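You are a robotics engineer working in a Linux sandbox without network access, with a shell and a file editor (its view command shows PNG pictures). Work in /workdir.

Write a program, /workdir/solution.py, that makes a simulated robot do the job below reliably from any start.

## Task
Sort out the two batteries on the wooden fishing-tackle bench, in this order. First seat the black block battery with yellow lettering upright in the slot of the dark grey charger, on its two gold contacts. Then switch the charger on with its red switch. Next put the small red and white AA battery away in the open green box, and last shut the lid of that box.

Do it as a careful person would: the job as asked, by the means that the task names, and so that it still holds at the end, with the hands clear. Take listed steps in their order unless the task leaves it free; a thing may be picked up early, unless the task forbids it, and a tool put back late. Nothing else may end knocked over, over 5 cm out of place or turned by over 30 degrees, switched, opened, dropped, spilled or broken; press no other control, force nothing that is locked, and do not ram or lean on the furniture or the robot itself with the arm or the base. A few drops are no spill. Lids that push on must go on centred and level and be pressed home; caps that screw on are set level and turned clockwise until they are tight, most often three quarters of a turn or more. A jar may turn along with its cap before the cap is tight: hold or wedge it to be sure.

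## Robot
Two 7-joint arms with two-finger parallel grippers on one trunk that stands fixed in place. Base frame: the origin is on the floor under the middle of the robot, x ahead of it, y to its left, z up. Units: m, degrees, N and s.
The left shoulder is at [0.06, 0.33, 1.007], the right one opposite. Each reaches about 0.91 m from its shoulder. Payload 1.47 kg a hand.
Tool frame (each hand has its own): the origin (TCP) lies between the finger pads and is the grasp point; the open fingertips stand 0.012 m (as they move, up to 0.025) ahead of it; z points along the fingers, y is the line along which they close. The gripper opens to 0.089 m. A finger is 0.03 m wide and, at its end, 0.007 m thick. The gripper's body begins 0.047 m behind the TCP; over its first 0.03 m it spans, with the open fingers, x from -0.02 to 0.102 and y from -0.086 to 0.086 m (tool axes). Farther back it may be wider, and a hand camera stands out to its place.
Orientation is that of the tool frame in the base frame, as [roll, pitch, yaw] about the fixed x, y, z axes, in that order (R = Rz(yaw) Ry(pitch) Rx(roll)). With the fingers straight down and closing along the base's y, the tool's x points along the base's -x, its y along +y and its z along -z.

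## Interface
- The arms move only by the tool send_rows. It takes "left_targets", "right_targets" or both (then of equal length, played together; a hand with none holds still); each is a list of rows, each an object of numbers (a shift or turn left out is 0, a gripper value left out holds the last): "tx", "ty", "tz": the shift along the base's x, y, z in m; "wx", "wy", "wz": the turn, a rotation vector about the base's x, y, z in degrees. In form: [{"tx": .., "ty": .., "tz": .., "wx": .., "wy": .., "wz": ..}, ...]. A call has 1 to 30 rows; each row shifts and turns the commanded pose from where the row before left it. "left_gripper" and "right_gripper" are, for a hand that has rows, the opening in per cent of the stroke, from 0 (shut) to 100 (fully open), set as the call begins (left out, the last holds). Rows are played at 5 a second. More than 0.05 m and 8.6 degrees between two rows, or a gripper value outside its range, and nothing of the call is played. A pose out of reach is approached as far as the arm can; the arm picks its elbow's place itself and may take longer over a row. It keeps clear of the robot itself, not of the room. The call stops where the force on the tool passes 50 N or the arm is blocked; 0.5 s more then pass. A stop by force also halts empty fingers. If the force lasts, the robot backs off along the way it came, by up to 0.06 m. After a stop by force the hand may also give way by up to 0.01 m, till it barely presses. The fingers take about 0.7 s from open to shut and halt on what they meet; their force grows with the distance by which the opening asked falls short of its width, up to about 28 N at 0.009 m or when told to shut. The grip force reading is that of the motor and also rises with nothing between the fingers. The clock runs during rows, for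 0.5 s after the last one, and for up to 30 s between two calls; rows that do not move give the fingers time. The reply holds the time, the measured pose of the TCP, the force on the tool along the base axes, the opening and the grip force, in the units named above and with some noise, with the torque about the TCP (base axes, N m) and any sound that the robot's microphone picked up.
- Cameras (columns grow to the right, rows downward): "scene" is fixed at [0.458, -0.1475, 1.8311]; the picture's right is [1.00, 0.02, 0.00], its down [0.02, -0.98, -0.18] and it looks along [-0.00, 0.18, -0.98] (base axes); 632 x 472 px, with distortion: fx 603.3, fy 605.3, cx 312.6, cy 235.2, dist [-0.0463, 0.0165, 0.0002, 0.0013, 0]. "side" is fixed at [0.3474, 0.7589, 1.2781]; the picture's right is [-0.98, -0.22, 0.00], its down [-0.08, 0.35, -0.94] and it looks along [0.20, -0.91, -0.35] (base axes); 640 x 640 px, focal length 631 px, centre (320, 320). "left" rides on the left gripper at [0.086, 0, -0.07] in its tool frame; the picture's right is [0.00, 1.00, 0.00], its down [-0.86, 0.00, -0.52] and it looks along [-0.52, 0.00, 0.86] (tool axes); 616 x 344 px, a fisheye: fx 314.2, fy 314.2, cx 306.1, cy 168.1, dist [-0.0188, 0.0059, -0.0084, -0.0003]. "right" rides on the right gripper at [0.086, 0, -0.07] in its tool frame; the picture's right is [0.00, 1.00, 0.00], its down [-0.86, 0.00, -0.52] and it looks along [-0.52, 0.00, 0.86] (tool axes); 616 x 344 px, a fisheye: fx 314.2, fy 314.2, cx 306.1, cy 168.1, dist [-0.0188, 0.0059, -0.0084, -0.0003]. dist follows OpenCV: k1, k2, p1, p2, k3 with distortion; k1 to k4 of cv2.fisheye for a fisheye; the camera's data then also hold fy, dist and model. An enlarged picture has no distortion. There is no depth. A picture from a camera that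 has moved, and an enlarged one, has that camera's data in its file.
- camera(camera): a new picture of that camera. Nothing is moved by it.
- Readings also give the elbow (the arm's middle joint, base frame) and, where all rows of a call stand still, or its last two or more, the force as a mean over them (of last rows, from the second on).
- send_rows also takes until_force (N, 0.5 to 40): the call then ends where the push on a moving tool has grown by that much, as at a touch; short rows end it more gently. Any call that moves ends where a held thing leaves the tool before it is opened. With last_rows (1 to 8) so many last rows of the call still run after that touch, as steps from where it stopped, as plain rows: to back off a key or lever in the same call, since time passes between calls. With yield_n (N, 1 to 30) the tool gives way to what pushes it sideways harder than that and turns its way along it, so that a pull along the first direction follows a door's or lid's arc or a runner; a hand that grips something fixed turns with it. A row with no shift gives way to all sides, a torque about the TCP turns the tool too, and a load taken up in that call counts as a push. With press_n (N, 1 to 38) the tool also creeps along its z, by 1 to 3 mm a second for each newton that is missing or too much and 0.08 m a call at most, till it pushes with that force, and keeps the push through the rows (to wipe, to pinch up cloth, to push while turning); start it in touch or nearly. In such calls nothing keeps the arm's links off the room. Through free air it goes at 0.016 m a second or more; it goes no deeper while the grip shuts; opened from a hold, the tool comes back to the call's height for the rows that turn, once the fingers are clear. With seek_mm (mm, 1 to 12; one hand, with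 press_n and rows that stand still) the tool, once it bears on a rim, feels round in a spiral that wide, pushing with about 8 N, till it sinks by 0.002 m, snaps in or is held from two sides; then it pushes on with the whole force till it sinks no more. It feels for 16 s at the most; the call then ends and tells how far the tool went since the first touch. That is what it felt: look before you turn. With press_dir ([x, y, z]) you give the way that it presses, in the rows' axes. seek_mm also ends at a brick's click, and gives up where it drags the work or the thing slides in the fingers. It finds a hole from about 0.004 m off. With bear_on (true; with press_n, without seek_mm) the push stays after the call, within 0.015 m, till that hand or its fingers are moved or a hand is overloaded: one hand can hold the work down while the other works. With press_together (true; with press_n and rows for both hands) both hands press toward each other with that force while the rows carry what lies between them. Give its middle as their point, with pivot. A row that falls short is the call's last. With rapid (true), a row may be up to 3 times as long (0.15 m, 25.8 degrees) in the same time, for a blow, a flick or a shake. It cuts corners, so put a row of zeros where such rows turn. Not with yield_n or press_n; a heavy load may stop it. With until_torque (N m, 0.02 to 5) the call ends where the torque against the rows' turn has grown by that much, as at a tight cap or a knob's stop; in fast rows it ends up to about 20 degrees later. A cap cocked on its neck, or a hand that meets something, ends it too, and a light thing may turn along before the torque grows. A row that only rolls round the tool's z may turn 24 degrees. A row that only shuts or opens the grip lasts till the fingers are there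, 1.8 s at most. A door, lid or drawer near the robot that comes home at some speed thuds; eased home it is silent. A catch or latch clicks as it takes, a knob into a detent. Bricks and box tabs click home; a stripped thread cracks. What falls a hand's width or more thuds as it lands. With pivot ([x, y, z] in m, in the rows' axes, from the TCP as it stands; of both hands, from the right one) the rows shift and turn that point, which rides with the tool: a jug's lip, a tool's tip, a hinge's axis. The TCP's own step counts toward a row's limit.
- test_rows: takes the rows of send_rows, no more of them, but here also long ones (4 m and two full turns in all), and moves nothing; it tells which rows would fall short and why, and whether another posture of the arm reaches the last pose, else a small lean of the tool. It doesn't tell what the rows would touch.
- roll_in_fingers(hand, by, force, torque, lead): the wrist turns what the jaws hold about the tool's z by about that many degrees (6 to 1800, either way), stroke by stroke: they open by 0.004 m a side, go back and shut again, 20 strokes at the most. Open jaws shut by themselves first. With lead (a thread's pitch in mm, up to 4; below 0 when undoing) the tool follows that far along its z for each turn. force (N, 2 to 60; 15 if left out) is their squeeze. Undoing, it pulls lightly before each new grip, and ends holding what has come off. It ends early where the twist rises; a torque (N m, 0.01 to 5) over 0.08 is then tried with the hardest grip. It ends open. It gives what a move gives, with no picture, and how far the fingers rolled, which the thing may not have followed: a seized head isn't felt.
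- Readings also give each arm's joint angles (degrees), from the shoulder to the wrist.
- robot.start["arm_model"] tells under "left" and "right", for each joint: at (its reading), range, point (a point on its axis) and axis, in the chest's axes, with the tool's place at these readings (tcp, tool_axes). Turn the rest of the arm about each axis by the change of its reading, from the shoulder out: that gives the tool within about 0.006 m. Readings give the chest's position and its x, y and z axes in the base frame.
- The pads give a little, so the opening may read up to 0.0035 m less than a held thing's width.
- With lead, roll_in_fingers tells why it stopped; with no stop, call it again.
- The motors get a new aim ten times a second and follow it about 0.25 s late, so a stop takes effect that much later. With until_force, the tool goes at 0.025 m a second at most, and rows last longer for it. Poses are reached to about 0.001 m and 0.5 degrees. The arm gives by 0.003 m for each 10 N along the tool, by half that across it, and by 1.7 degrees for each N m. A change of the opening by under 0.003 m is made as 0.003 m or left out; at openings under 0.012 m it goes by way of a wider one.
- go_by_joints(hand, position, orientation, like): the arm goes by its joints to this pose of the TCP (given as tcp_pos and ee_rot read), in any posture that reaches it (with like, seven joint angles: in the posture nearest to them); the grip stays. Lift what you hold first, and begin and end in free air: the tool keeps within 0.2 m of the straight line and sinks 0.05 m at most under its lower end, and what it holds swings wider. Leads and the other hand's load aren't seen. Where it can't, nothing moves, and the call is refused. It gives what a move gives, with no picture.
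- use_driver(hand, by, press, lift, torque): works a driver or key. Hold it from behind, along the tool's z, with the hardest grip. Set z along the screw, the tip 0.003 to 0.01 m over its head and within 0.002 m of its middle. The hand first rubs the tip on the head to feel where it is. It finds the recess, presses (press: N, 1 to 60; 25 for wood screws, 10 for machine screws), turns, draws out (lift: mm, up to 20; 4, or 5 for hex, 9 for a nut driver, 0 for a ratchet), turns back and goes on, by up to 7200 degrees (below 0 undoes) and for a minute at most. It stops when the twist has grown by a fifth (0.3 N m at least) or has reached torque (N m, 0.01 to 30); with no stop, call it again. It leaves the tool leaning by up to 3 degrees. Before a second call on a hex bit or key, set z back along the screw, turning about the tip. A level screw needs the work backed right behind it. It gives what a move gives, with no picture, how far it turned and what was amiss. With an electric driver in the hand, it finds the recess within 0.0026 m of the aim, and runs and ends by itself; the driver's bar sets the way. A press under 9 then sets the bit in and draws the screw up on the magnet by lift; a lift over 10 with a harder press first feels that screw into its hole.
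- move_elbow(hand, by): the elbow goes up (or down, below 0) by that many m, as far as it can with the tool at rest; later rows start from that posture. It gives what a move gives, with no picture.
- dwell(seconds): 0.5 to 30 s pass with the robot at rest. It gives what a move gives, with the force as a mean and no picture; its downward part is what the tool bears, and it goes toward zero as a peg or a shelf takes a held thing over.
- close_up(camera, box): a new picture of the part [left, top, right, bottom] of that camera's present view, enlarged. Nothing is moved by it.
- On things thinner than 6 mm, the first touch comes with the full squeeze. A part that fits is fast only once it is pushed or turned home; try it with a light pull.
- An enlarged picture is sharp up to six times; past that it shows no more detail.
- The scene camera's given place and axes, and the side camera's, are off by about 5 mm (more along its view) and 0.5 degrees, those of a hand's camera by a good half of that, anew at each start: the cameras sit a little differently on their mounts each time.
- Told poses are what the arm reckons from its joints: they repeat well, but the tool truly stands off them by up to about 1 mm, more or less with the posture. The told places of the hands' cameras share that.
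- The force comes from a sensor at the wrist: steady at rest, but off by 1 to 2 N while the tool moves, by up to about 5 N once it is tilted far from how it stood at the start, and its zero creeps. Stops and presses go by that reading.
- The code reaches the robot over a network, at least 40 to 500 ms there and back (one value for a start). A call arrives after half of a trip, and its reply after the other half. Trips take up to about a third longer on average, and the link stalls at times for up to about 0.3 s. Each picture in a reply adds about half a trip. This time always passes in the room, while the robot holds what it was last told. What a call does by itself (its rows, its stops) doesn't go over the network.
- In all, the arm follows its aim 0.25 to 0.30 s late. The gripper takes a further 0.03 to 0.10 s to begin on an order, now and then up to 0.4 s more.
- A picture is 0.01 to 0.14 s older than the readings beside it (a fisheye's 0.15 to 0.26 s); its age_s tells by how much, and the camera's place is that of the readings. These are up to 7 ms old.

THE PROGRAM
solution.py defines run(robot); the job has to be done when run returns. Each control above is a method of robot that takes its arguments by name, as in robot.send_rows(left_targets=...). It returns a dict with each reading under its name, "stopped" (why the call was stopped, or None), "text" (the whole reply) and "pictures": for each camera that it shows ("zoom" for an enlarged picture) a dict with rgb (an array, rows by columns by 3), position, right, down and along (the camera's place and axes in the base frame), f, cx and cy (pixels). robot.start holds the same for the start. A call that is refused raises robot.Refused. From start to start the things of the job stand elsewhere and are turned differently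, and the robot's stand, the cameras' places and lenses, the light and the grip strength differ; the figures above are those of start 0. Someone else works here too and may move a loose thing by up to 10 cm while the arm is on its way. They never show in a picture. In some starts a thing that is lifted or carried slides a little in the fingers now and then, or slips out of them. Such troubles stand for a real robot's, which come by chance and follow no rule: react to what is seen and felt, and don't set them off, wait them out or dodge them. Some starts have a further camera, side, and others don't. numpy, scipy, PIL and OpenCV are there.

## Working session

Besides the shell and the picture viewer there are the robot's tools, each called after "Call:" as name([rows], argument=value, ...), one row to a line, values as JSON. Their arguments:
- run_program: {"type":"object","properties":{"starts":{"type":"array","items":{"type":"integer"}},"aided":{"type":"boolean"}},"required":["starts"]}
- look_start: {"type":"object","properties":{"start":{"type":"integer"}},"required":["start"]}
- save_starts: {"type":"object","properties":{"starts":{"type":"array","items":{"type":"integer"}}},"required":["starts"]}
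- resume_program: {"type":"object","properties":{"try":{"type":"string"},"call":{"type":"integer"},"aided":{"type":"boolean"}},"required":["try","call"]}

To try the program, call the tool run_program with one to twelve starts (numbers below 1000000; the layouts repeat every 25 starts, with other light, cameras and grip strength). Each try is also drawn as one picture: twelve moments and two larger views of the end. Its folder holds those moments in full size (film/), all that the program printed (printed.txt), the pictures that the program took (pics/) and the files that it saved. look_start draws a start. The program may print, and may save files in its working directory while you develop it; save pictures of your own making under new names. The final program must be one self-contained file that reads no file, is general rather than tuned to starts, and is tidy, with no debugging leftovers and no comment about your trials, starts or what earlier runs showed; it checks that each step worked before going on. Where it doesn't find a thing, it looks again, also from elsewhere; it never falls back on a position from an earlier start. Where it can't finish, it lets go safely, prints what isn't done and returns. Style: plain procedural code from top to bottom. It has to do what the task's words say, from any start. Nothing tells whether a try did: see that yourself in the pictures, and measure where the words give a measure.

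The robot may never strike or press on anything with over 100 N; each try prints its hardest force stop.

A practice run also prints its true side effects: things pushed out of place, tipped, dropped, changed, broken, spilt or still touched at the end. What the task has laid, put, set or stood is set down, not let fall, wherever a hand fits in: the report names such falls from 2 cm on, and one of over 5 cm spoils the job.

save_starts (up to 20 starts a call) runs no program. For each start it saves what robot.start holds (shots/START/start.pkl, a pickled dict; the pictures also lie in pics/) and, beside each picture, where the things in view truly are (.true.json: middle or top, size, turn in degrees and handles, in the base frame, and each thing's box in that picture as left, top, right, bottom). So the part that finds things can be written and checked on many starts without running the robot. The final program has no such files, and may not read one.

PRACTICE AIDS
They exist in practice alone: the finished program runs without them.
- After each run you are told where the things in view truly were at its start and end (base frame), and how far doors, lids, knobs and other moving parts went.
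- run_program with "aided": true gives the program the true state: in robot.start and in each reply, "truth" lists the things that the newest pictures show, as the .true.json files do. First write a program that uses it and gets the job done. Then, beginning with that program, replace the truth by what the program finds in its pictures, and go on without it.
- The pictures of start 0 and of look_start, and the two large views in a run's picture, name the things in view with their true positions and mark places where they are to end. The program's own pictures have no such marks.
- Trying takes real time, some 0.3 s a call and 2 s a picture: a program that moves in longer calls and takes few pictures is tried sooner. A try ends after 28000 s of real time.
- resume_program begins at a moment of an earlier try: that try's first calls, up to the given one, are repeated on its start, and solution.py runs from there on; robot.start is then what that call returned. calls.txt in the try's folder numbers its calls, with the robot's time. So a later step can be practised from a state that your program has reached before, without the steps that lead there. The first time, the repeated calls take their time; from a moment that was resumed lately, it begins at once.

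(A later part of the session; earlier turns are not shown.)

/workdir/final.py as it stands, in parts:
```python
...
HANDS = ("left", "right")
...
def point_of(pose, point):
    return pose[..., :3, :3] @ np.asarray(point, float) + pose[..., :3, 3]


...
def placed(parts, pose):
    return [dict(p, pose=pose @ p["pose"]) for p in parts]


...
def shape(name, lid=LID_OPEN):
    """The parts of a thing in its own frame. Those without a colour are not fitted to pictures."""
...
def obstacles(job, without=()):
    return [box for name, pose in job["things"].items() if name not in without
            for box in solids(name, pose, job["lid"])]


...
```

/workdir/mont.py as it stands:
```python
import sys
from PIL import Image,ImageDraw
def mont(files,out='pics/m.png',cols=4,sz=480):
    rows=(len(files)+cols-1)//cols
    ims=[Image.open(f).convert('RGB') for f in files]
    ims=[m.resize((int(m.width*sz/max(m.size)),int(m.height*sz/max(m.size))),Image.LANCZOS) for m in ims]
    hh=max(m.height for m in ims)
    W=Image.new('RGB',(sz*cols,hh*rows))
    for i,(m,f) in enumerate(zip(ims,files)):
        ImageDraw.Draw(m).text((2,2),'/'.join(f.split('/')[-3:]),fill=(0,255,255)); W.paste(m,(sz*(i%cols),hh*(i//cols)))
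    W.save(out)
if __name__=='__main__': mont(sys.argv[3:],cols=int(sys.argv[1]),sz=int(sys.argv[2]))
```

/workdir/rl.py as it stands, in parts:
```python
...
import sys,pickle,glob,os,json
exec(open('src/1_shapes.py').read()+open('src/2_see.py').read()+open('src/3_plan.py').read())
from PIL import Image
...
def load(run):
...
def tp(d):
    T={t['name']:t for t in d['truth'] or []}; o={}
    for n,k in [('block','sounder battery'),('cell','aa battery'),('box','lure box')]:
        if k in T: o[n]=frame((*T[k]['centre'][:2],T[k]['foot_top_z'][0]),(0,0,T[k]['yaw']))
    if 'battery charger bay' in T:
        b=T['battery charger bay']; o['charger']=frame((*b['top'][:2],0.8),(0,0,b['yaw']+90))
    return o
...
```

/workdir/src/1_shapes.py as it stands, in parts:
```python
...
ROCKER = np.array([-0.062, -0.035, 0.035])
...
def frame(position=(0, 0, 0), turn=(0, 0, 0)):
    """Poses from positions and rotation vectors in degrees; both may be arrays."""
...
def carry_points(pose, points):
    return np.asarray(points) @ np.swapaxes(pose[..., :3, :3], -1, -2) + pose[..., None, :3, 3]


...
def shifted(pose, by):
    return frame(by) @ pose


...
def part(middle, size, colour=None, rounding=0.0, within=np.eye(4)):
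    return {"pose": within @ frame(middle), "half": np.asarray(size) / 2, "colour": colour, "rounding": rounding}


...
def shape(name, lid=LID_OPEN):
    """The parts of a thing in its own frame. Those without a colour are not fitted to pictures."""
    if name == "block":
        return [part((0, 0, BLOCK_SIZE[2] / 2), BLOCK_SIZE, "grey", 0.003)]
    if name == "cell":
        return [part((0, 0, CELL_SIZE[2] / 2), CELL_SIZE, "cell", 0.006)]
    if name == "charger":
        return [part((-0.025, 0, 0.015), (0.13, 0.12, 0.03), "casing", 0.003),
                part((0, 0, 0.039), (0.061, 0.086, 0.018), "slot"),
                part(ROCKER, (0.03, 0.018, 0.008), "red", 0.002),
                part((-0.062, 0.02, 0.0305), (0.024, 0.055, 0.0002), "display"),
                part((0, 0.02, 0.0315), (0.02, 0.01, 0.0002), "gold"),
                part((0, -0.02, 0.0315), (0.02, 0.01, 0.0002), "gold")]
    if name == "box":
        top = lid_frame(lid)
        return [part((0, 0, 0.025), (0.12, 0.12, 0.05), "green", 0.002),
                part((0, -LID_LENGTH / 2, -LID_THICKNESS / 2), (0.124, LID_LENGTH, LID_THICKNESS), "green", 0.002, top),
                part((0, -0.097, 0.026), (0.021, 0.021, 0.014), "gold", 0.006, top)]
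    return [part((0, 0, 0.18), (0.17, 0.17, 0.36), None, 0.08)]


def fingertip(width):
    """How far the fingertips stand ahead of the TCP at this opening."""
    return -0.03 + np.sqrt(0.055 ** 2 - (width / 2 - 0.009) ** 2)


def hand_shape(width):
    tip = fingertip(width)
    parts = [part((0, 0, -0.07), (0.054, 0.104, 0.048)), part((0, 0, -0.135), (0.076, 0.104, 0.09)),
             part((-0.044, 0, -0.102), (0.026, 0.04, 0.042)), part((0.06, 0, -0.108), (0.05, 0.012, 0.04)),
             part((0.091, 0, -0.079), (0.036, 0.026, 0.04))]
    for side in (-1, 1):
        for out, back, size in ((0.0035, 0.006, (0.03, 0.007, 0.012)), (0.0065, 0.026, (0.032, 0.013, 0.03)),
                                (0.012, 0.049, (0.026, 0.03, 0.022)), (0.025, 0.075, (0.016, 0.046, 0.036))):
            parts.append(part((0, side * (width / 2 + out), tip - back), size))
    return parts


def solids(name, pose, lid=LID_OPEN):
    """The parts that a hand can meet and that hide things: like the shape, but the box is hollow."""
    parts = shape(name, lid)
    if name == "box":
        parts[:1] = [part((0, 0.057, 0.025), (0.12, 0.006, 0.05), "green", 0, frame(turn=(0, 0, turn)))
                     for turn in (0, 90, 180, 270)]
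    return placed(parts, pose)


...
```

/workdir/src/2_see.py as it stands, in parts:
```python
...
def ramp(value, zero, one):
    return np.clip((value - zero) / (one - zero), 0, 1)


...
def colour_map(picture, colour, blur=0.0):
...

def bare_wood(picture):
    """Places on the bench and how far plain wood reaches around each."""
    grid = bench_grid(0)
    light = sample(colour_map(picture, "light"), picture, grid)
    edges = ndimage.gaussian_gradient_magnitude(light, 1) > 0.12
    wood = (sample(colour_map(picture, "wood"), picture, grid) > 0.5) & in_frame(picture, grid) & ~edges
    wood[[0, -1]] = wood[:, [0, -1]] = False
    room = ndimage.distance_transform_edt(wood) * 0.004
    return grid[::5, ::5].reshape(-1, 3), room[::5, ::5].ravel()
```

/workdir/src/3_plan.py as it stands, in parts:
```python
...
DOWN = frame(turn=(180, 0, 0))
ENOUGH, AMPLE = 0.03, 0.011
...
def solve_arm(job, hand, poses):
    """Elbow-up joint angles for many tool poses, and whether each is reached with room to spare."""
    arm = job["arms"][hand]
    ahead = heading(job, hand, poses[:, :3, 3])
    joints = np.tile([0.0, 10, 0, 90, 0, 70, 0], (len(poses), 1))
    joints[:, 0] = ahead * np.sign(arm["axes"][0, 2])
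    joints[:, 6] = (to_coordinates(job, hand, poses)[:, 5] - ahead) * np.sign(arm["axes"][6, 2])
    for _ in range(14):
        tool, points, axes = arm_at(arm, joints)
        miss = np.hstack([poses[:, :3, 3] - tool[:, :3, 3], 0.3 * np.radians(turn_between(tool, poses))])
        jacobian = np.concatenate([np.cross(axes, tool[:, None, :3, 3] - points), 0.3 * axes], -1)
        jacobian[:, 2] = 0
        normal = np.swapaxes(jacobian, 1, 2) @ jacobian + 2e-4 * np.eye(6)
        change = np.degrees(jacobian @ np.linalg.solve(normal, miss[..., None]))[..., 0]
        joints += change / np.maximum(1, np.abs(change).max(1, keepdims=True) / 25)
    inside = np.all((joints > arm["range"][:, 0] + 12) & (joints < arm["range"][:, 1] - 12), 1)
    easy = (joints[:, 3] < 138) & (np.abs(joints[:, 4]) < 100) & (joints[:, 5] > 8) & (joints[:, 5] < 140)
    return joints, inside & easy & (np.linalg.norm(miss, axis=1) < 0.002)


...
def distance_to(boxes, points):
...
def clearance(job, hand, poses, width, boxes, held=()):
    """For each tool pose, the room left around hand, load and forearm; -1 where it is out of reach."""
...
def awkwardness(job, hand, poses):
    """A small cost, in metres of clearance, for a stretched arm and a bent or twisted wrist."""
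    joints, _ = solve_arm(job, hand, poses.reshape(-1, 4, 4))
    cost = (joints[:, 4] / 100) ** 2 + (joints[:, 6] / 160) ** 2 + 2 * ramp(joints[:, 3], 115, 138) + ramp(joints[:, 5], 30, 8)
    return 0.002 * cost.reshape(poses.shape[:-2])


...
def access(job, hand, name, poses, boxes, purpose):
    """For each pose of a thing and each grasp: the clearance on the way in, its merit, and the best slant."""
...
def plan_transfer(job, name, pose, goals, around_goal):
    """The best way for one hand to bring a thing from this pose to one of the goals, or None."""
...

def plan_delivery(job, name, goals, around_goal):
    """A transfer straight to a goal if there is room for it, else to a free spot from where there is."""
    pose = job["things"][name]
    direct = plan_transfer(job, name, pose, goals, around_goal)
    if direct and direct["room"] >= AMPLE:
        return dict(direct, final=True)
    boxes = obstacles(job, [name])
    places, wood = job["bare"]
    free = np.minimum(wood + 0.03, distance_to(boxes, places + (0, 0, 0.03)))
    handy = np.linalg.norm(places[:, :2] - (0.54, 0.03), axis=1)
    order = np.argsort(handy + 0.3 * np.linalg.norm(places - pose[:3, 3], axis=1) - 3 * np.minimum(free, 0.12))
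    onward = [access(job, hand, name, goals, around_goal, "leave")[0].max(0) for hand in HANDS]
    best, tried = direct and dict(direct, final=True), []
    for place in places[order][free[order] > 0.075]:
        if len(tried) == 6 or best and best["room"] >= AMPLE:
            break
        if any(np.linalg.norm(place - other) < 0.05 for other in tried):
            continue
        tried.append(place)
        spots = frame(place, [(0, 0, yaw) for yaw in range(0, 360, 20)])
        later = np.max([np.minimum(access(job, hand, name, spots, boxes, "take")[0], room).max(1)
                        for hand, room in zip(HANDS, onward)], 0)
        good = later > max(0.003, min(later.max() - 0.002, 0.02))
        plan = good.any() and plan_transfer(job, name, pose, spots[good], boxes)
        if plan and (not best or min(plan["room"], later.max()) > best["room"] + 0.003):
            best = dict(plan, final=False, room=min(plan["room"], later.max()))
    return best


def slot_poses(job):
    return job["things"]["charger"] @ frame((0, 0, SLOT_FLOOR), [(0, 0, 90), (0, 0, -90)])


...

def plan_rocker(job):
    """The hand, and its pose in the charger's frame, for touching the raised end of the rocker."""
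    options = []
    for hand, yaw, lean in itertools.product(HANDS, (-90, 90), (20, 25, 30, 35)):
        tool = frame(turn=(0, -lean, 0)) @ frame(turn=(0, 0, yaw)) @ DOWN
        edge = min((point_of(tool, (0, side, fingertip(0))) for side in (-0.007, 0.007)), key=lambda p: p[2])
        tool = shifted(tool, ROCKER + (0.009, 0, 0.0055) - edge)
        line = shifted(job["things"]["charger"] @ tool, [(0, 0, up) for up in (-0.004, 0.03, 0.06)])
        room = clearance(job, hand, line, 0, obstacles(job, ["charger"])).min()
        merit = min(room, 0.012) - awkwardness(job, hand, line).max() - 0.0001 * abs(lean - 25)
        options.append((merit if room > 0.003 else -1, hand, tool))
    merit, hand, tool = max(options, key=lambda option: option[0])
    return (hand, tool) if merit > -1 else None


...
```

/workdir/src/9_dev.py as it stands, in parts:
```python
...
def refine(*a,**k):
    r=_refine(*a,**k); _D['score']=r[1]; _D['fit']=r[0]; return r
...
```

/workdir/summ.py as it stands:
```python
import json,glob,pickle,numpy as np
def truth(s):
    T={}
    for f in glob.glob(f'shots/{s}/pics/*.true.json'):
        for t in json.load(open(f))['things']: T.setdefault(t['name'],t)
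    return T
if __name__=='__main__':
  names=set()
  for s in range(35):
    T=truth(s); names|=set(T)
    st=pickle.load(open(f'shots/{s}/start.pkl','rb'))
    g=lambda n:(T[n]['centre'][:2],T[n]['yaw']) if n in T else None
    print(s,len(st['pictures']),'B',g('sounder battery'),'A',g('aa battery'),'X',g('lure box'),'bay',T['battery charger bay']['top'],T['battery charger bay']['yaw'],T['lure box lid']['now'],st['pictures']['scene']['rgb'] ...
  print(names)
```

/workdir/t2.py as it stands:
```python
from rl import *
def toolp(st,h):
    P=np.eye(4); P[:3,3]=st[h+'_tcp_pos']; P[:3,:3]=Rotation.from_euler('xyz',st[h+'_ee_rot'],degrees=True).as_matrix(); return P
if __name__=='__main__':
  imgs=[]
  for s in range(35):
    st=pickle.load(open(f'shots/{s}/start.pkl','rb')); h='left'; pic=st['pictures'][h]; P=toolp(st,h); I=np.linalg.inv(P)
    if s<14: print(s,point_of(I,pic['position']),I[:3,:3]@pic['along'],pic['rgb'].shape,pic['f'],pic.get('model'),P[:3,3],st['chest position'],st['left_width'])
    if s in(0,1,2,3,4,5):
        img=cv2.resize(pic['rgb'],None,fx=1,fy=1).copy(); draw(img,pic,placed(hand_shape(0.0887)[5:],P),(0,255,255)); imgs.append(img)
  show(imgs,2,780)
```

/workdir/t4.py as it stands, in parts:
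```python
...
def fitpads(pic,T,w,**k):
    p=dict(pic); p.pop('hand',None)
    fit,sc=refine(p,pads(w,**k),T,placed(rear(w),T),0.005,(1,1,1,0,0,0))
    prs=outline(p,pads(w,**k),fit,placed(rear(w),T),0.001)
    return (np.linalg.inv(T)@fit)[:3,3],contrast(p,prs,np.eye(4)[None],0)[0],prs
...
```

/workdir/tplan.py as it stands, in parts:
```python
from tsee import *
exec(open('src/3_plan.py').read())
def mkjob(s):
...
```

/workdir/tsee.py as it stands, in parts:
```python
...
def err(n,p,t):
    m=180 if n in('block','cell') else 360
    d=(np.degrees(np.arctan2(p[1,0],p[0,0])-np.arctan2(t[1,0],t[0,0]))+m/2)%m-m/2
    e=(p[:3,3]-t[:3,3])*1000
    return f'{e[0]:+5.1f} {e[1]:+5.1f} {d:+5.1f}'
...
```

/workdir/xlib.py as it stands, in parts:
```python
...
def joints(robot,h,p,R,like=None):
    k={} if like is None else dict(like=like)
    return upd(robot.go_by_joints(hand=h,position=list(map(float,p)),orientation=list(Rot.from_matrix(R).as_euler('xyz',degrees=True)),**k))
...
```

View /workdir/pics/m.png

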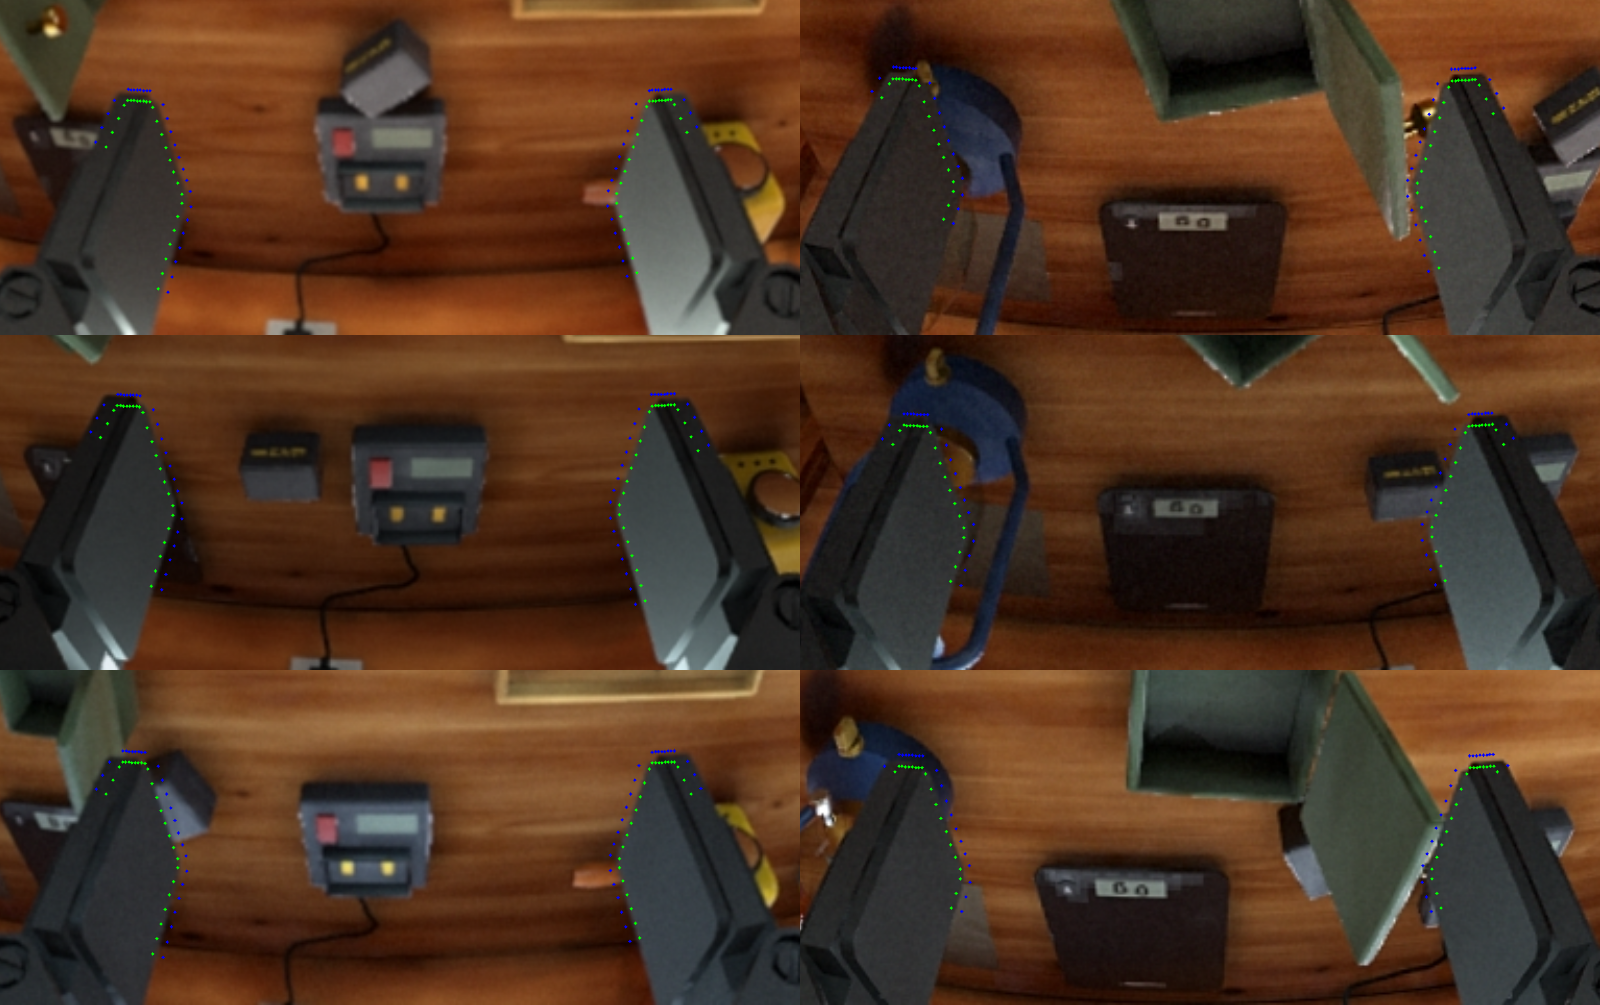

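```bash
cd /workdir; export OMP_NUM_THREADS=1 OPENBLAS_NUM_THREADS=1; cat > t5.py <<'E'
from t4 import *
from tsee import err
D=load('runs/005_start0'); E={}
for n in(11,13,25,4,30,41):
    d=D[n]; T,w=d['tool'][d['cam']]; e,sc,_=fitpads(d['pic'],T,w); print(n,d['cam'],e*1000,sc)
    if n in(13,4): E[d['cam']]=e
for n,name in[(9,'block'),(11,'block'),(13,'block'),(17,'charger'),(25,'charger'),(30,'charger'),(41,'charger')]:
    d=D[n]; T,w=d['tool'][d['cam']]; pic=dict(d['pic']); pic['position']=pic['position']-T[:3,:3]@E[d['cam']]
    job=d['state']; others=obstacles(job,[name,'lantern'])
    if job['held']: others+=placed(placed(shape('block'),job['held']['in_tool']),T)
    for free in((1,1,0,0,0,1),(1,1,1,0,0,1)):
        fit,sc=refine(pic,shape(name),job['things'][name],others,0.006,free)
        print(n,name,'%.2f'%sc,err(name,fit,tp(d)[name]),'z %.4f'%fit[2,3],end='   |   ')
    print()
E
python3 t5.py
```

```text
11 left [-4.9547  0.1235  1.2709] 0.9125268366534761
13 left [-4.4657  0.5061  0.7823] 0.929299459224625
25 left [-5.7059  0.5817  0.7035] 0.9966097145430127
4 right [ 2.1123 -1.6656 -0.314 ] 0.645111300072089
30 right [ 2.1938 -1.3431 -1.0344] 0.8296449633575012
41 right [ 2.5266 -1.2561 -0.8447] 0.8738334260131723
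9 block 0.83  +1.0  +0.8  +0.5 z 0.8000   |   9 block 0.98  -0.3  -0.3  +0.5 z 0.7948   |   
11 block 0.91  +1.8  +0.2  +0.8 z 0.8000   |   11 block 1.00  -0.4  -0.3  +0.5 z 0.7947   |   
13 block 0.63  +0.5  +2.8  +0.4 z 0.8000   |   13 block 0.98  -0.5  -0.2  +0.4 z 0.7944   |   
17 charger 0.71  -0.7  -0.1  +0.3 z 0.8000   |   17 charger 0.66  -1.0  -0.4  -0.3 z 0.7969   |   
25 charger 0.98  -0.0  -1.0  -0.7 z 0.8000   |   25 charger 0.98  -1.2  -0.1  -0.1 z 0.7963   |   
30 charger 1.00  -0.7  +0.5  +0.5 z 0.8000   |   30 charger 1.00  -1.0  -0.3  +0.2 z 0.7970   |   
41 charger 0.99  -0.1  -0.5  +0.1 z 0.8000   |   41 charger 0.99  -0.3  -0.5  +0.1 z 0.7982   |   
```

```bash
cd /workdir; export OMP_NUM_THREADS=1 OPENBLAS_NUM_THREADS=1; python3 - <<'E'
from rl import *
D=load('runs/005_start0')
for n,d in D.items():
    if d['cam'] in HANDS:
        T,w=d['tool'][d['cam']]; I=np.linalg.inv(T); print(n,d['cam'],point_of(I,d['pic']['position']),I[:3,:3]@d['pic']['along'],I[:3,:3]@d['pic']['right'])
E
sed -n 1,60p xlib.py | cut -c1-220; grep -h "text" -A3 runs/00[34]*/printed.txt | head -20
```

```text
4 right [ 0.0867  0.0002 -0.0694] [-0.5172  0.0002  0.8559] [-0.001   1.     -0.0009]
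9 left [ 0.0859 -0.0009 -0.0695] [-0.5167  0.0008  0.8562] [-0.0013  1.     -0.0017]
11 left [ 0.086  -0.001  -0.0697] [-0.5168  0.0008  0.8561] [-0.0012  1.     -0.0018]
13 left [ 0.0861 -0.0007 -0.0695] [-0.517   0.0003  0.8559] [-0.0004  1.0001 -0.0007]
17 left [ 0.0854 -0.0005 -0.0697] [-0.5166  0.0007  0.8562] [-0.0005  1.     -0.0013]
19 left [ 0.0855 -0.0007 -0.0696] [-0.5174  0.0009  0.8558] [-0.0009  0.9999 -0.0015]
25 left [ 0.0852 -0.0005 -0.0699] [-0.5174 -0.0007  0.8558] [-0.0006  1.      0.0003]
30 right [ 0.0865  0.0004 -0.0692] [-0.5174  0.0007  0.8557] [-0.0001  1.     -0.0008]
41 right [ 0.0869  0.0005 -0.0693] [-0.5169  0.0001  0.8561] [-0.0012  1.     -0.0008]
53 right [ 0.0871  0.0002 -0.0698] [-0.5167  0.0005  0.8561] [-0.0008  1.     -0.0011]
import numpy as np, cv2, pickle
from scipy.spatial.transform import Rotation as Rot
S={}
def upd(r):
    if 'left_tcp_pos' in r: S['r']=r
    return r
def pose(h):
    r=S['r']; return np.array(r[h+'_tcp_pos']),Rot.from_euler('xyz',r[h+'_ee_rot'],degrees=True).as_matrix()
def ori(yaw,tilt=0,roll=0):
    return (Rot.from_euler('z',yaw,degrees=True)*Rot.from_euler('y',-tilt,degrees=True)*Rot.from_euler('x',180+roll,degrees=True)).as_matrix()
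def move(robot,h,p,R=None,step=0.03,grip=None,still=0,**kw):
    p0,R0=pose(h); d=np.array(p)-p0
    w=np.zeros(3) if R is None else Rot.from_matrix(R@R0.T).as_rotvec(degrees=True)
    n=int(max(1,np.ceil(np.linalg.norm(d)/step),np.ceil(np.linalg.norm(w)/7)))
    rows=[dict(zip(['tx','ty','tz','wx','wy','wz'],map(float,np.r_[d,w]/n)))]*n+[dict(tx=0.)]*still
    for i in range(0,len(rows),30):
        a={h+'_targets':rows[i:i+30]}
        if grip is not None: a[h+'_gripper']=grip
        r=upd(robot.send_rows(**a,**kw))
        if r['stopped']: break
    return r
def grip(robot,h,g):
    return upd(robot.send_rows(**{h+'_targets':[dict(tx=0.)]*4,h+'_gripper':g}))
def joints(robot,h,p,R,like=None):
    k={} if like is None else dict(like=like)
    return upd(robot.go_by_joints(hand=h,position=list(map(float,p)),orientation=list(Rot.from_matrix(R).as_euler('xyz',degrees=True)),**k))
def show(tag,h):
    r=S['r']; std={'stopped','text','clock','chest position','chest axes','truth','pictures'}
    print(tag,r[h+'_tcp_pos'],r[h+'_ee_rot'],'F',r[h+'_contact_force'],'w',r[h+'_width'],r[h+'_grip_force'],r['stopped'],{k:v for k,v in r.items() if k not in std and not k.startswith(('left','right'))},[l for l in r['te
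def zoom_at(robot,name,cam,P,rad):
    c=robot.start['pictures'][cam]
    if cam in('left','right'):
        p,R=pose(cam); q=R.T@(np.array(P)-p)-[0.086,0,-0.07]
        q=np.array([q[1],-0.856*q[0]-0.517*q[2],-0.517*q[0]+0.856*q[2]])
        rr=np.hypot(q[0],q[1]); th=np.arctan2(rr,q[2]); u=c['cx']+c['f']*th*q[0]/rr; v=c['cy']+c['f']*th*q[1]/rr; s=c['f']*rad/np.linalg.norm(q)
    else:
        q=np.array([c['right'],c['down'],c['along']])@(np.array(P)-c['position']); u=c['cx']+c['f']*q[0]/q[2]; v=c['cy']+c['f']*q[1]/q[2]; s=c['f']*rad/q[2]
    H,W=c['rgb'].shape[:2]
    r=robot.close_up(camera=cam,box=[int(max(0,u-s)),int(max(0,v-s)),int(min(W,u+s)),int(min(H,v+s))])
    z=r['pictures']['zoom']; pickle.dump((z,pose('left'),pose('right'),r.get('truth')),open(name+'.pkl','wb')); cv2.imwrite(name+'.png',z['rgb'][:,:,::-1]); return r
def truth(robot,names):
    t=robot.camera(camera='scene')['truth']+robot.camera(camera='side')['truth']
    for n in names: print('  T',next((x for x in t if x['name']==n),None))
{'stopped': None, 'text': 'left hand would fall short: row 2, 3 (row 2: the arm is stretched; short by 0.075 m and 0.0 degrees; no clear posture reaches the last pose from here; it does with the tool turned by [-3.0, -15.0, 0.0] degrees about the base axes)', 'left hand would fall short': 'row 2, 3 (row 2: the arm is stretched; short by 0.075 m and 0.0 degrees; no clear posture reaches the last pose from here; it does with the tool turned by [-3.0, -15.0, 0.0] degrees about the base axes)', 'truth': [{'name': 'sounder battery', 'centre': [0.626, 0.155, 0.825], 'size': [0.07, 0.045, 0.05], 'yaw': -50.0, 'tilt': 0, 'foot_top_z': [0.8, 0.85]}, {'name': 'battery charger bay', 'top': [0.77, 0.15, 0.832], 'size': [0.078, 0.053], 'yaw': -90.0}, {'name': 'battery charger switch',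 'centre': [0.708, 0.115, 0.835], 'handles': [[0.716, 0.115, 0.84]], 'moves': 'turns', 'axis': [0.0, 1.0, 0.0], 'pivot': [0.708, 0.115, 0.835], 'now': -10.0, 'shut_open': [-10.0, 10.0]}, {'name': 'aa battery', 'centre': [0.473, 0.119, 0.807], 'size': [0.05, 0.014, 0.015], 'yaw': 138.0, 'tilt': 0, 'foot_top_z': [0.8, 0.814]}, {'name': 'lure box', 'centre': [0.516, -0.158, 0.825], 'size': [0.12, 0.12, 0.05], 'yaw': 14.0, 'tilt': 0, 'foot_top_z': [0.8, 0.85]}, {'name': 'lure box lid', 'centre': [0.498, -0.089, 0.92], 'handles': [[0.49, -0.057, 0.949]], 'moves': 'turns', 'axis': [-0.97, -0.25, 0.0], 'pivot': [0.501, -0.098, 0.858], 'now': 100.0, 'shut_open': [0.0, 100.0]}, {'name': 'oil lantern', 'centre': [0.64, -0.38, 0.977], 'size': [0.165, 0.121, 0.353], 'yaw': -90.0, 'tilt': 0, 'foot_top_z': [0.8, 1.153], 'handles': [[0.64, -0.38, 1.15]]}, {'name': 'oil lantern globe', 'centre': [0.638, -0.38, 0.929], 'handles': [[0.579, -0.38, 0.89]], 'moves': 'slides', 'axis': [0.0, 0.0, 1.0], 'now': -0.0, 'shut_open': [0.0, 0.04]}, {'name': 'oil lantern wick dial', 'centre': [0.571, -0.38, 0.832], 'handles': [[0.566, -0.38, 0.832]], 'moves': 'turns', 'axis': [1.0, 0.0, 0.0], 'pivot': [0.582, -0.38, 0.832], 'now': 0.0, 'shut_open': [0.0, 90.0]}, {'name': 'spoon lure', 'centre': [0.495, 0.297, 0.811], 'size': [0.026, 0.062, 0.006], 'yaw': -90.0, 'tilt': 0, 'foot_top_z': [0.808, 0.814]}, {'name': 'spoon lure', 'centre': [0.499, 0.346, 0.811], 'size': [0.026, 0.062, 0.006], 'yaw': -77.0, 'tilt': 0, 'foot_top_z': [0.808, 0.814]}], 'pictures': {}}
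left hand would fall short: row 1, 2, 3 (row 1: the arm would meet the robot's body; short by 0.049 m and 83.0 degrees; no clear posture reaches the last pose from here; it does with the tool turned by [-9.0, -12.0, 0.0] degrees about the base axes)
clock: 5.4
left_tcp_pos: [0.5503, 0.1502, 1.1]
--
chest axes: [[1.0, 0.0, 0.0], [0.0, 1.0, 0.0], [0.0, 0.0, 1.0]] dict_keys(['stopped', 'text', 'clock', 'left_tcp_pos', 'left_ee_rot', 'left_contact_force', 'left_wrist_torque', 'left_width', 'left_grip_force', 'left_joint angles', 'left_elbow', 'right_tcp_pos', 'right_ee_rot', 'right_contact_force', 'right_wrist_torque', 'right_width', 'right_grip_force', 'right_joint angles', 'right_elbow', "left joints allow a turn about the tool's z of", 'chest position', 'chest axes', 'truth', 'pictures']) dict_keys([])
f {'position': array([0.6896, 0.1499, 1.1033]), 'right': array([-7.0e-04, -1.0e+00, -2.3e-03]), 'down': array([-9.997e-01,  7.000e-04,  2.250e-02]), 'along': array([-0.0225,  0.0024, -0.9997]), 'f': 314.2, 'cx': 306.1, 'cy': 168.1, 'fy': 314.2, 'dist': array([-0.0188,  0.0059, -0.0084, -0.0003]), 'model': 'fisheye', 'age_s': 0.179} (344, 616, 3)
g {'position': array([0.3474, 0.7589, 1.2781]), 'right': array([-0.9759, -0.2184,  0.    ]), 'down': array([-0.0774,  0.3458, -0.9351]), 'along': array([ 0.2042, -0.9126, -0.3543]), 'f': 630.7, 'cx': 320.0, 'cy': 320.0, 'age_s': 0.03} (640, 640, 3)
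left hand would fall short: row 5 (row 5: the arm is stretched; short by 0.02 m and 0.0 degrees; no clear posture reaches the last pose from here)
```

```bash
cd /workdir; export OMP_NUM_THREADS=1 OPENBLAS_NUM_THREADS=1; python3 - <<'E'
import re
p='src/1_shapes.py'; s=open(p).read()
a=s.index('def hand_shape'); b=s.index('def solids')
s=s[:a]+'''def hand_shape(width):
    """The parts of a hand in the tool's frame; the first two are its pads."""
    finger = ((0.0035, 0.017, (0.03, 0.007, 0.034)), (0.01, 0.027, (0.032, 0.006, 0.028)),
              (0.013, 0.047, (0.026, 0.026, 0.026)), (0.025, 0.075, (0.016, 0.046, 0.036)))
    parts = [part((0, side * (width / 2 + out), fingertip(width) - back), size)
             for out, back, size in finger for side in (-1, 1)]
    return parts + [part((0, 0, -0.07), (0.054, 0.104, 0.048)), part((0, 0, -0.135), (0.076, 0.104, 0.09)),
                    part((-0.044, 0, -0.102), (0.026, 0.04, 0.042)), part((0.06, 0, -0.108), (0.05, 0.012, 0.04)),
                    part((0.091, 0, -0.079), (0.036, 0.026, 0.04))]


'''+s[b:]
s=s.replace('BLOCK_SIZE, "grey", 0.003)','BLOCK_SIZE, "grey", 0.0045)')
open(p,'w').write(s)

p='src/2_see.py'; s=open(p).read()
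s=s.replace('''def bare_wood(picture):''','''def lens_error(pictures, tool, width):
    """How far the pads seem off their place in the tool's frame, from pictures with other things behind them."""
    steady = dict(pictures[0], maps={"casing": np.min([colour_map(p, "casing") for p in pictures], 0)})
    parts = hand_shape(width)
    pads = [dict(pad, colour="casing", rounding=0.001) for pad in parts[:2]]
    fit, score = refine(steady, pads, tool, placed(parts[2:], tool), 0.005, (1, 1, 1, 0, 0, 0))
    error = point_of(np.linalg.inv(tool), fit[:3, 3])
    return error if score > 0.6 and np.linalg.norm(error) < 0.012 else np.zeros(3)


def bare_wood(picture):''')
open(p,'w').write(s)

p='src/3_plan.py'; s=open(p).read()
s=s.replace('''    easy = (joints[:, 3] < 138) & (np.abs(joints[:, 4]) < 100) & (joints[:, 5] > 8) & (joints[:, 5] < 140)
''','''    easy = (joints[:, 3] > 48) & (np.abs(joints[:, 4]) < 100) & (joints[:, 5] > 8) & (joints[:, 5] < 140)
''')
s=s.replace('2 * ramp(joints[:, 3], 115, 138)','2 * ramp(joints[:, 3], 75, 48)')
a=s.index('def plan_delivery'); b=s.index('def slot_poses')
s=s[:a]+'''def free_places(job, name, near):
    """Some places on the bare bench, apart from one another, where a thing can be stood; the handiest first."""
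    places, wood = job["bare"]
    free = np.minimum(wood + 0.03, distance_to(obstacles(job, [name]), places + (0, 0, 0.03)))
    handy = np.linalg.norm(places[:, :2] - (0.54, 0.03), axis=1)
    order = np.argsort(handy + 0.3 * np.linalg.norm(places - near, axis=1) - 3 * np.minimum(free, 0.12))
    chosen = []
    for place in places[order][free[order] > 0.075]:
        if len(chosen) < 6 and all(np.linalg.norm(place - other) >= 0.05 for other in chosen):
            chosen.append(place)
    return chosen


def plan_delivery(job, name, goals, around_goal):
    """A transfer straight to a goal if there is room for it, else to a free spot from where there is."""
    pose, boxes = job["things"][name], obstacles(job, [name])
    best = plan_transfer(job, name, pose, goals, around_goal)
    best = best and dict(best, final=True)
    if best and best["room"] >= AMPLE:
        return best
    onward = [access(job, hand, name, goals, around_goal, "leave")[0].max(0) for hand in HANDS]
    for place in free_places(job, name, pose[:3, 3]):
        spots = frame(place, [(0, 0, yaw) for yaw in range(0, 360, 20)])
        later = np.max([np.minimum(access(job, hand, name, spots, boxes, "take")[0], room).max(1)
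                        for hand, room in zip(HANDS, onward)], 0)
        good = later > max(0.003, min(later.max() - 0.002, 0.02))
        plan = good.any() and plan_transfer(job, name, pose, spots[good], boxes)
        if plan and (not best or min(plan["room"], later.max()) > best["room"] + 0.003):
            best = dict(plan, final=False, room=min(plan["room"], later.max()))
        if best and best["room"] >= AMPLE:
            break
    return best


'''+s[b:]
a=s.index('def plan_rocker'); b=s.index('CAGE = ')
s=s[:a]+'''def tip_at(tool, point):
    """The tool pose, turned like this one, that puts the lowest edge of the shut fingertips on a point."""
    corners = carry_points(tool, [(x, y, fingertip(0)) for x in (-0.014, 0.014) for y in (-0.007, 0.007)])
    lowest = corners[:, 2].min()
    middle = corners[corners[:, 2] < lowest + 0.002].mean(0)
    return shifted(tool, np.asarray(point) - (middle[0], middle[1], lowest))


def plan_rocker(job):
    """The hand, and its pose in the charger's frame, for touching the raised end of the rocker."""
    options = []
    for hand, yaw, lean in itertools.product(HANDS, (-90, 90), (20, 25, 30, 35)):
        tool = tip_at(frame(turn=(0, -lean, 0)) @ frame(turn=(0, 0, yaw)) @ DOWN, ROCKER + (0.01, 0, 0.0055))
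        line = shifted(job["things"]["charger"] @ tool, [(0, 0, up) for up in (-0.004, 0.03, 0.06)])
        room = clearance(job, hand, line, 0, obstacles(job, ["charger"])).min()
        merit = min(room, 0.012) - awkwardness(job, hand, line).max() - 0.0001 * abs(lean - 25)
        options.append((merit if room > 0.003 else -1, hand, tool))
    merit, hand, tool = max(options, key=lambda option: option[0])
    return (hand, tool) if merit > -1 else None


'''+s[b:]
open(p,'w').write(s)
E
(python3 tplan.py 0 13 > o1 &  python3 tplan.py 13 25 > o2; wait); cat o1 o2 | sed 's/lant\[[^]]*\]//; s/  */ /g'
```

```text
0 B: l fin room18 sl0 w70 goal[0.77 0.15][ -0. -35. 0.] | R l | C: r fin room13 sl0 w14 goal[ 0.52 -0.17][ -0. 0. -61.] | L r [20. 0.] 4s
1 B: l fin room12 sl0 w70 goal[0.77 0.15][ -0. -25. 0.] | R l | C: l fin room13 sl0 w14 goal[ 0.5 -0.14][ -0. 0. -48.] | L r [20. 0.] 7s
2 B: l fin room3 sl1 w70 goal[0.76 0.15][ -0. -40. -0.] | R l | C: l fin room13 sl0 w14 goal[ 0.54 -0.12][ -0. 0. -81.] | L r [20. 0.] 85s
3 B: l fin room21 sl0 w70 goal[0.77 0.15][ -0. -25. 0.] | R l | C: r fin room13 sl0 w14 goal[ 0.51 -0.21][ -0. 0. -64.] | L r [20. 0.] 12s
4 B: r STG room21 sl0 w45 goal[0.54 0.05][-19. -23. -40.] l fin room27 sl0 w70 goal[0.77 0.15][ -0. -30. -0.] | R l | C: r fin room13 sl0 w14 goal[ 0.55 -0.15][ -0. 0. -55.] | L r [10. 0.] 16s
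5 B: l fin room30 sl0 w70 goal[0.82 0.2 ][ -0. -30. -0.] | R l | C: l fin room13 sl0 w14 goal[ 0.56 -0.13][ -0. 0. -67.] | L r [20. 0.] 4s
6 B: l fin room12 sl0 w70 goal[0.77 0.15][ -0. -25. 0.] | R l | C: r fin room13 sl0 w14 goal[ 0.44 -0.05][-0. -0. 82.] | L r [20. -0.] 5s
7 B: l fin room30 sl0 w70 goal[0.77 0.15][ -0. -25. -0.] | R l | C: l fin room13 sl0 w14 goal[ 0.48 -0.13][ 0. -0. -209.] | L r [20. -0.] 4s
8 B: l fin room12 sl0 w70 goal[0.77 0.15][ -0. -25. 0.] | R l | C: r fin room13 sl0 w14 goal[ 0.64 -0.06][ -0. 0. -78.] | L r [ 20. -15.] 4s
9 B: l fin room25 sl0 w70 goal[0.77 0.15][ -0. -30. -0.] | R l | C: l fin room13 sl0 w14 goal[ 0.49 -0.11][ -0. 0. -68.] | L r [20. 0.] 5s
10 B: l fin room30 sl0 w70 goal[0.77 0.15][ -0. -25. 0.] | R l | C: r fin room11 sl0 w14 goal[ 0.57 -0.22][ 8. -6. -127.] | L r [-10. 0.] 18s
11 B: l fin room18 sl0 w70 goal[0.77 0.15][ -0. -15. -0.] | R l | C: r fin room13 sl0 w14 goal[ 0.6 -0.03][-0. -0. 70.] | L r [20. -0.] 5s
12 B: l fin room30 sl0 w70 goal[0.77 0.1 ][ -0. -30. 0.] | R l | C: l STG room13 sl0 w14 goal[0.54 0.03][ -0. 0. -40.] r fin room13 sl0 w14 goal[ 0.57 -0.17][-0. -0. 12.] | L r [20. 0.] 8s
13 B: l fin room30 sl0 w70 goal[0.77 0.15][ -0. -25. 0.] | R l | C: l fin room13 sl0 w14 goal[ 0.45 -0.2 ][ 0. 0. -95.] | L r [20. 0.] 6s
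14 B: l fin room30 sl0 w70 goal[0.77 0.2 ][ -0. -30. -0.] | R l | C: l fin room13 sl0 w14 goal[ 0.47 -0.18][ 0. 0. -92.] | L r [20. 0.] 7s
15 B: l fin room23 sl0 w70 goal[0.76 0.2 ][ -0. -40. 0.] | R l | C: l fin room13 sl0 w14 goal[ 0.58 -0.09][ -0. 0. -24.] | L r [20. 0.] 7s
16 B: r STG room12 sl0 w70 goal[0.54 0.03][-28. -10. 110.] l fin room30 sl0 w70 goal[0.77 0.1 ][ -0. -30. -0.] | R l | C: l fin room13 sl0 w14 goal[ 0.45 -0.16][ 0. -0. -188.] | L r [20. -0.] 17s
17 B: l fin room30 sl0 w70 goal[0.77 0.2 ][ -0. -30. -0.] | R l | C: l fin room13 sl0 w14 goal[ 0.47 -0.19][-0. -0. 26.] | L r [20. -0.] 6s
18 B: l fin room30 sl0 w70 goal[0.77 0.15][ -0. -30. -0.] | R l | C: r fin room13 sl0 w14 goal[ 0.43 -0.22][ 0. -0. 137.] | L r [20. -0.] 5s
19 B: l fin room29 sl0 w70 goal[0.82 0.1 ][ -0. -35. 0.] | R l | C: r fin room13 sl0 w14 goal[ 0.66 -0.12][ 0. -0. 113.] | L r [20. -0.] 7s
20 B: l fin room30 sl0 w70 goal[0.77 0.15][ -0. -25. 0.] | R l | C: l fin room13 sl0 w14 goal[ 0.47 -0.18][ 0. 0. -133.] | L r [20. 0.] 7s
21 B: l fin room30 sl0 w70 goal[0.77 0.15][ -0. -30. -0.] | R l | C: l fin room13 sl0 w14 goal[ 0.47 -0.21][ 0. 0. -144.] | L r [20. 0.] 10s
22 B: l fin room29 sl0 w70 goal[0.77 0.15][ -0. -25. -0.] | R l | C: r fin room13 sl0 w14 goal[ 0.53 -0.2 ][-0. -0. 11.] | L r [20. 0.] 11s
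23 B: r STG room11 sl0 w70 goal[0.54 0.04][-42. -35. -50.] l fin room30 sl0 w70 goal[0.77 0.15][ -0. -25. -0.] | R l | C: r fin room12 sl0 w14 goal[ 0.5 -0.21][ 20. 2. -84.] | L r [20. 0.] 27s
24 B: l fin room20 sl1 w70 goal[0.77 0.15][ -0. -15. -0.] | R l | C: r fin room13 sl0 w14 goal[ 0.61 -0.14][ -0. 0. -52.] | L r [10. 0.] 6s
```

```bash
cd /workdir; python3 mont.py 3 560 shots/2/pics/*scene.png shots/16/pics/*scene.png shots/23/pics/*scene.png shots/4/pics/*scene.png shots/10/pics/*scene.png shots/1/pics/*scene.png; python3 summ.py | sed -n '3p;5p;11p;17p;24p' | cut -c1-150
```

```text
2 4 B ([0.682, -0.027], 24.0) A ([0.419, 0.105], -90.0) X ([0.542, -0.105], -6.0) bay [0.77, 0.15, 0.832] -90.0 100.0 (472, 632) 603 (344, 616) 314 fi
4 4 B ([0.692, 0.021], -19.0) A ([0.402, 0.106], -105.0) X ([0.542, -0.139], 20.0) bay [0.77, 0.15, 0.832] -90.0 100.0 (472, 632) 547 (344, 616) 314 f
10 4 B ([0.592, 0.002], -119.0) A ([0.58, 0.181], -152.0) X ([0.572, -0.216], -7.0) bay [0.77, 0.15, 0.832] -90.0 100.0 (472, 632) 579 (344, 616) 314 
16 4 B ([0.584, -0.185], -102.0) A ([0.639, 0.183], -155.0) X ([0.459, -0.165], -113.0) bay [0.77, 0.1, 0.832] -90.0 100.0 (472, 632) 481 (344, 616) 3
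23 4 B ([0.486, -0.089], -9.0) A ([0.628, 0.167], 72.0) X ([0.497, -0.211], -9.0) bay [0.77, 0.15, 0.832] -90.0 100.0 (472, 632) 603 (344, 616) 314 fi
```

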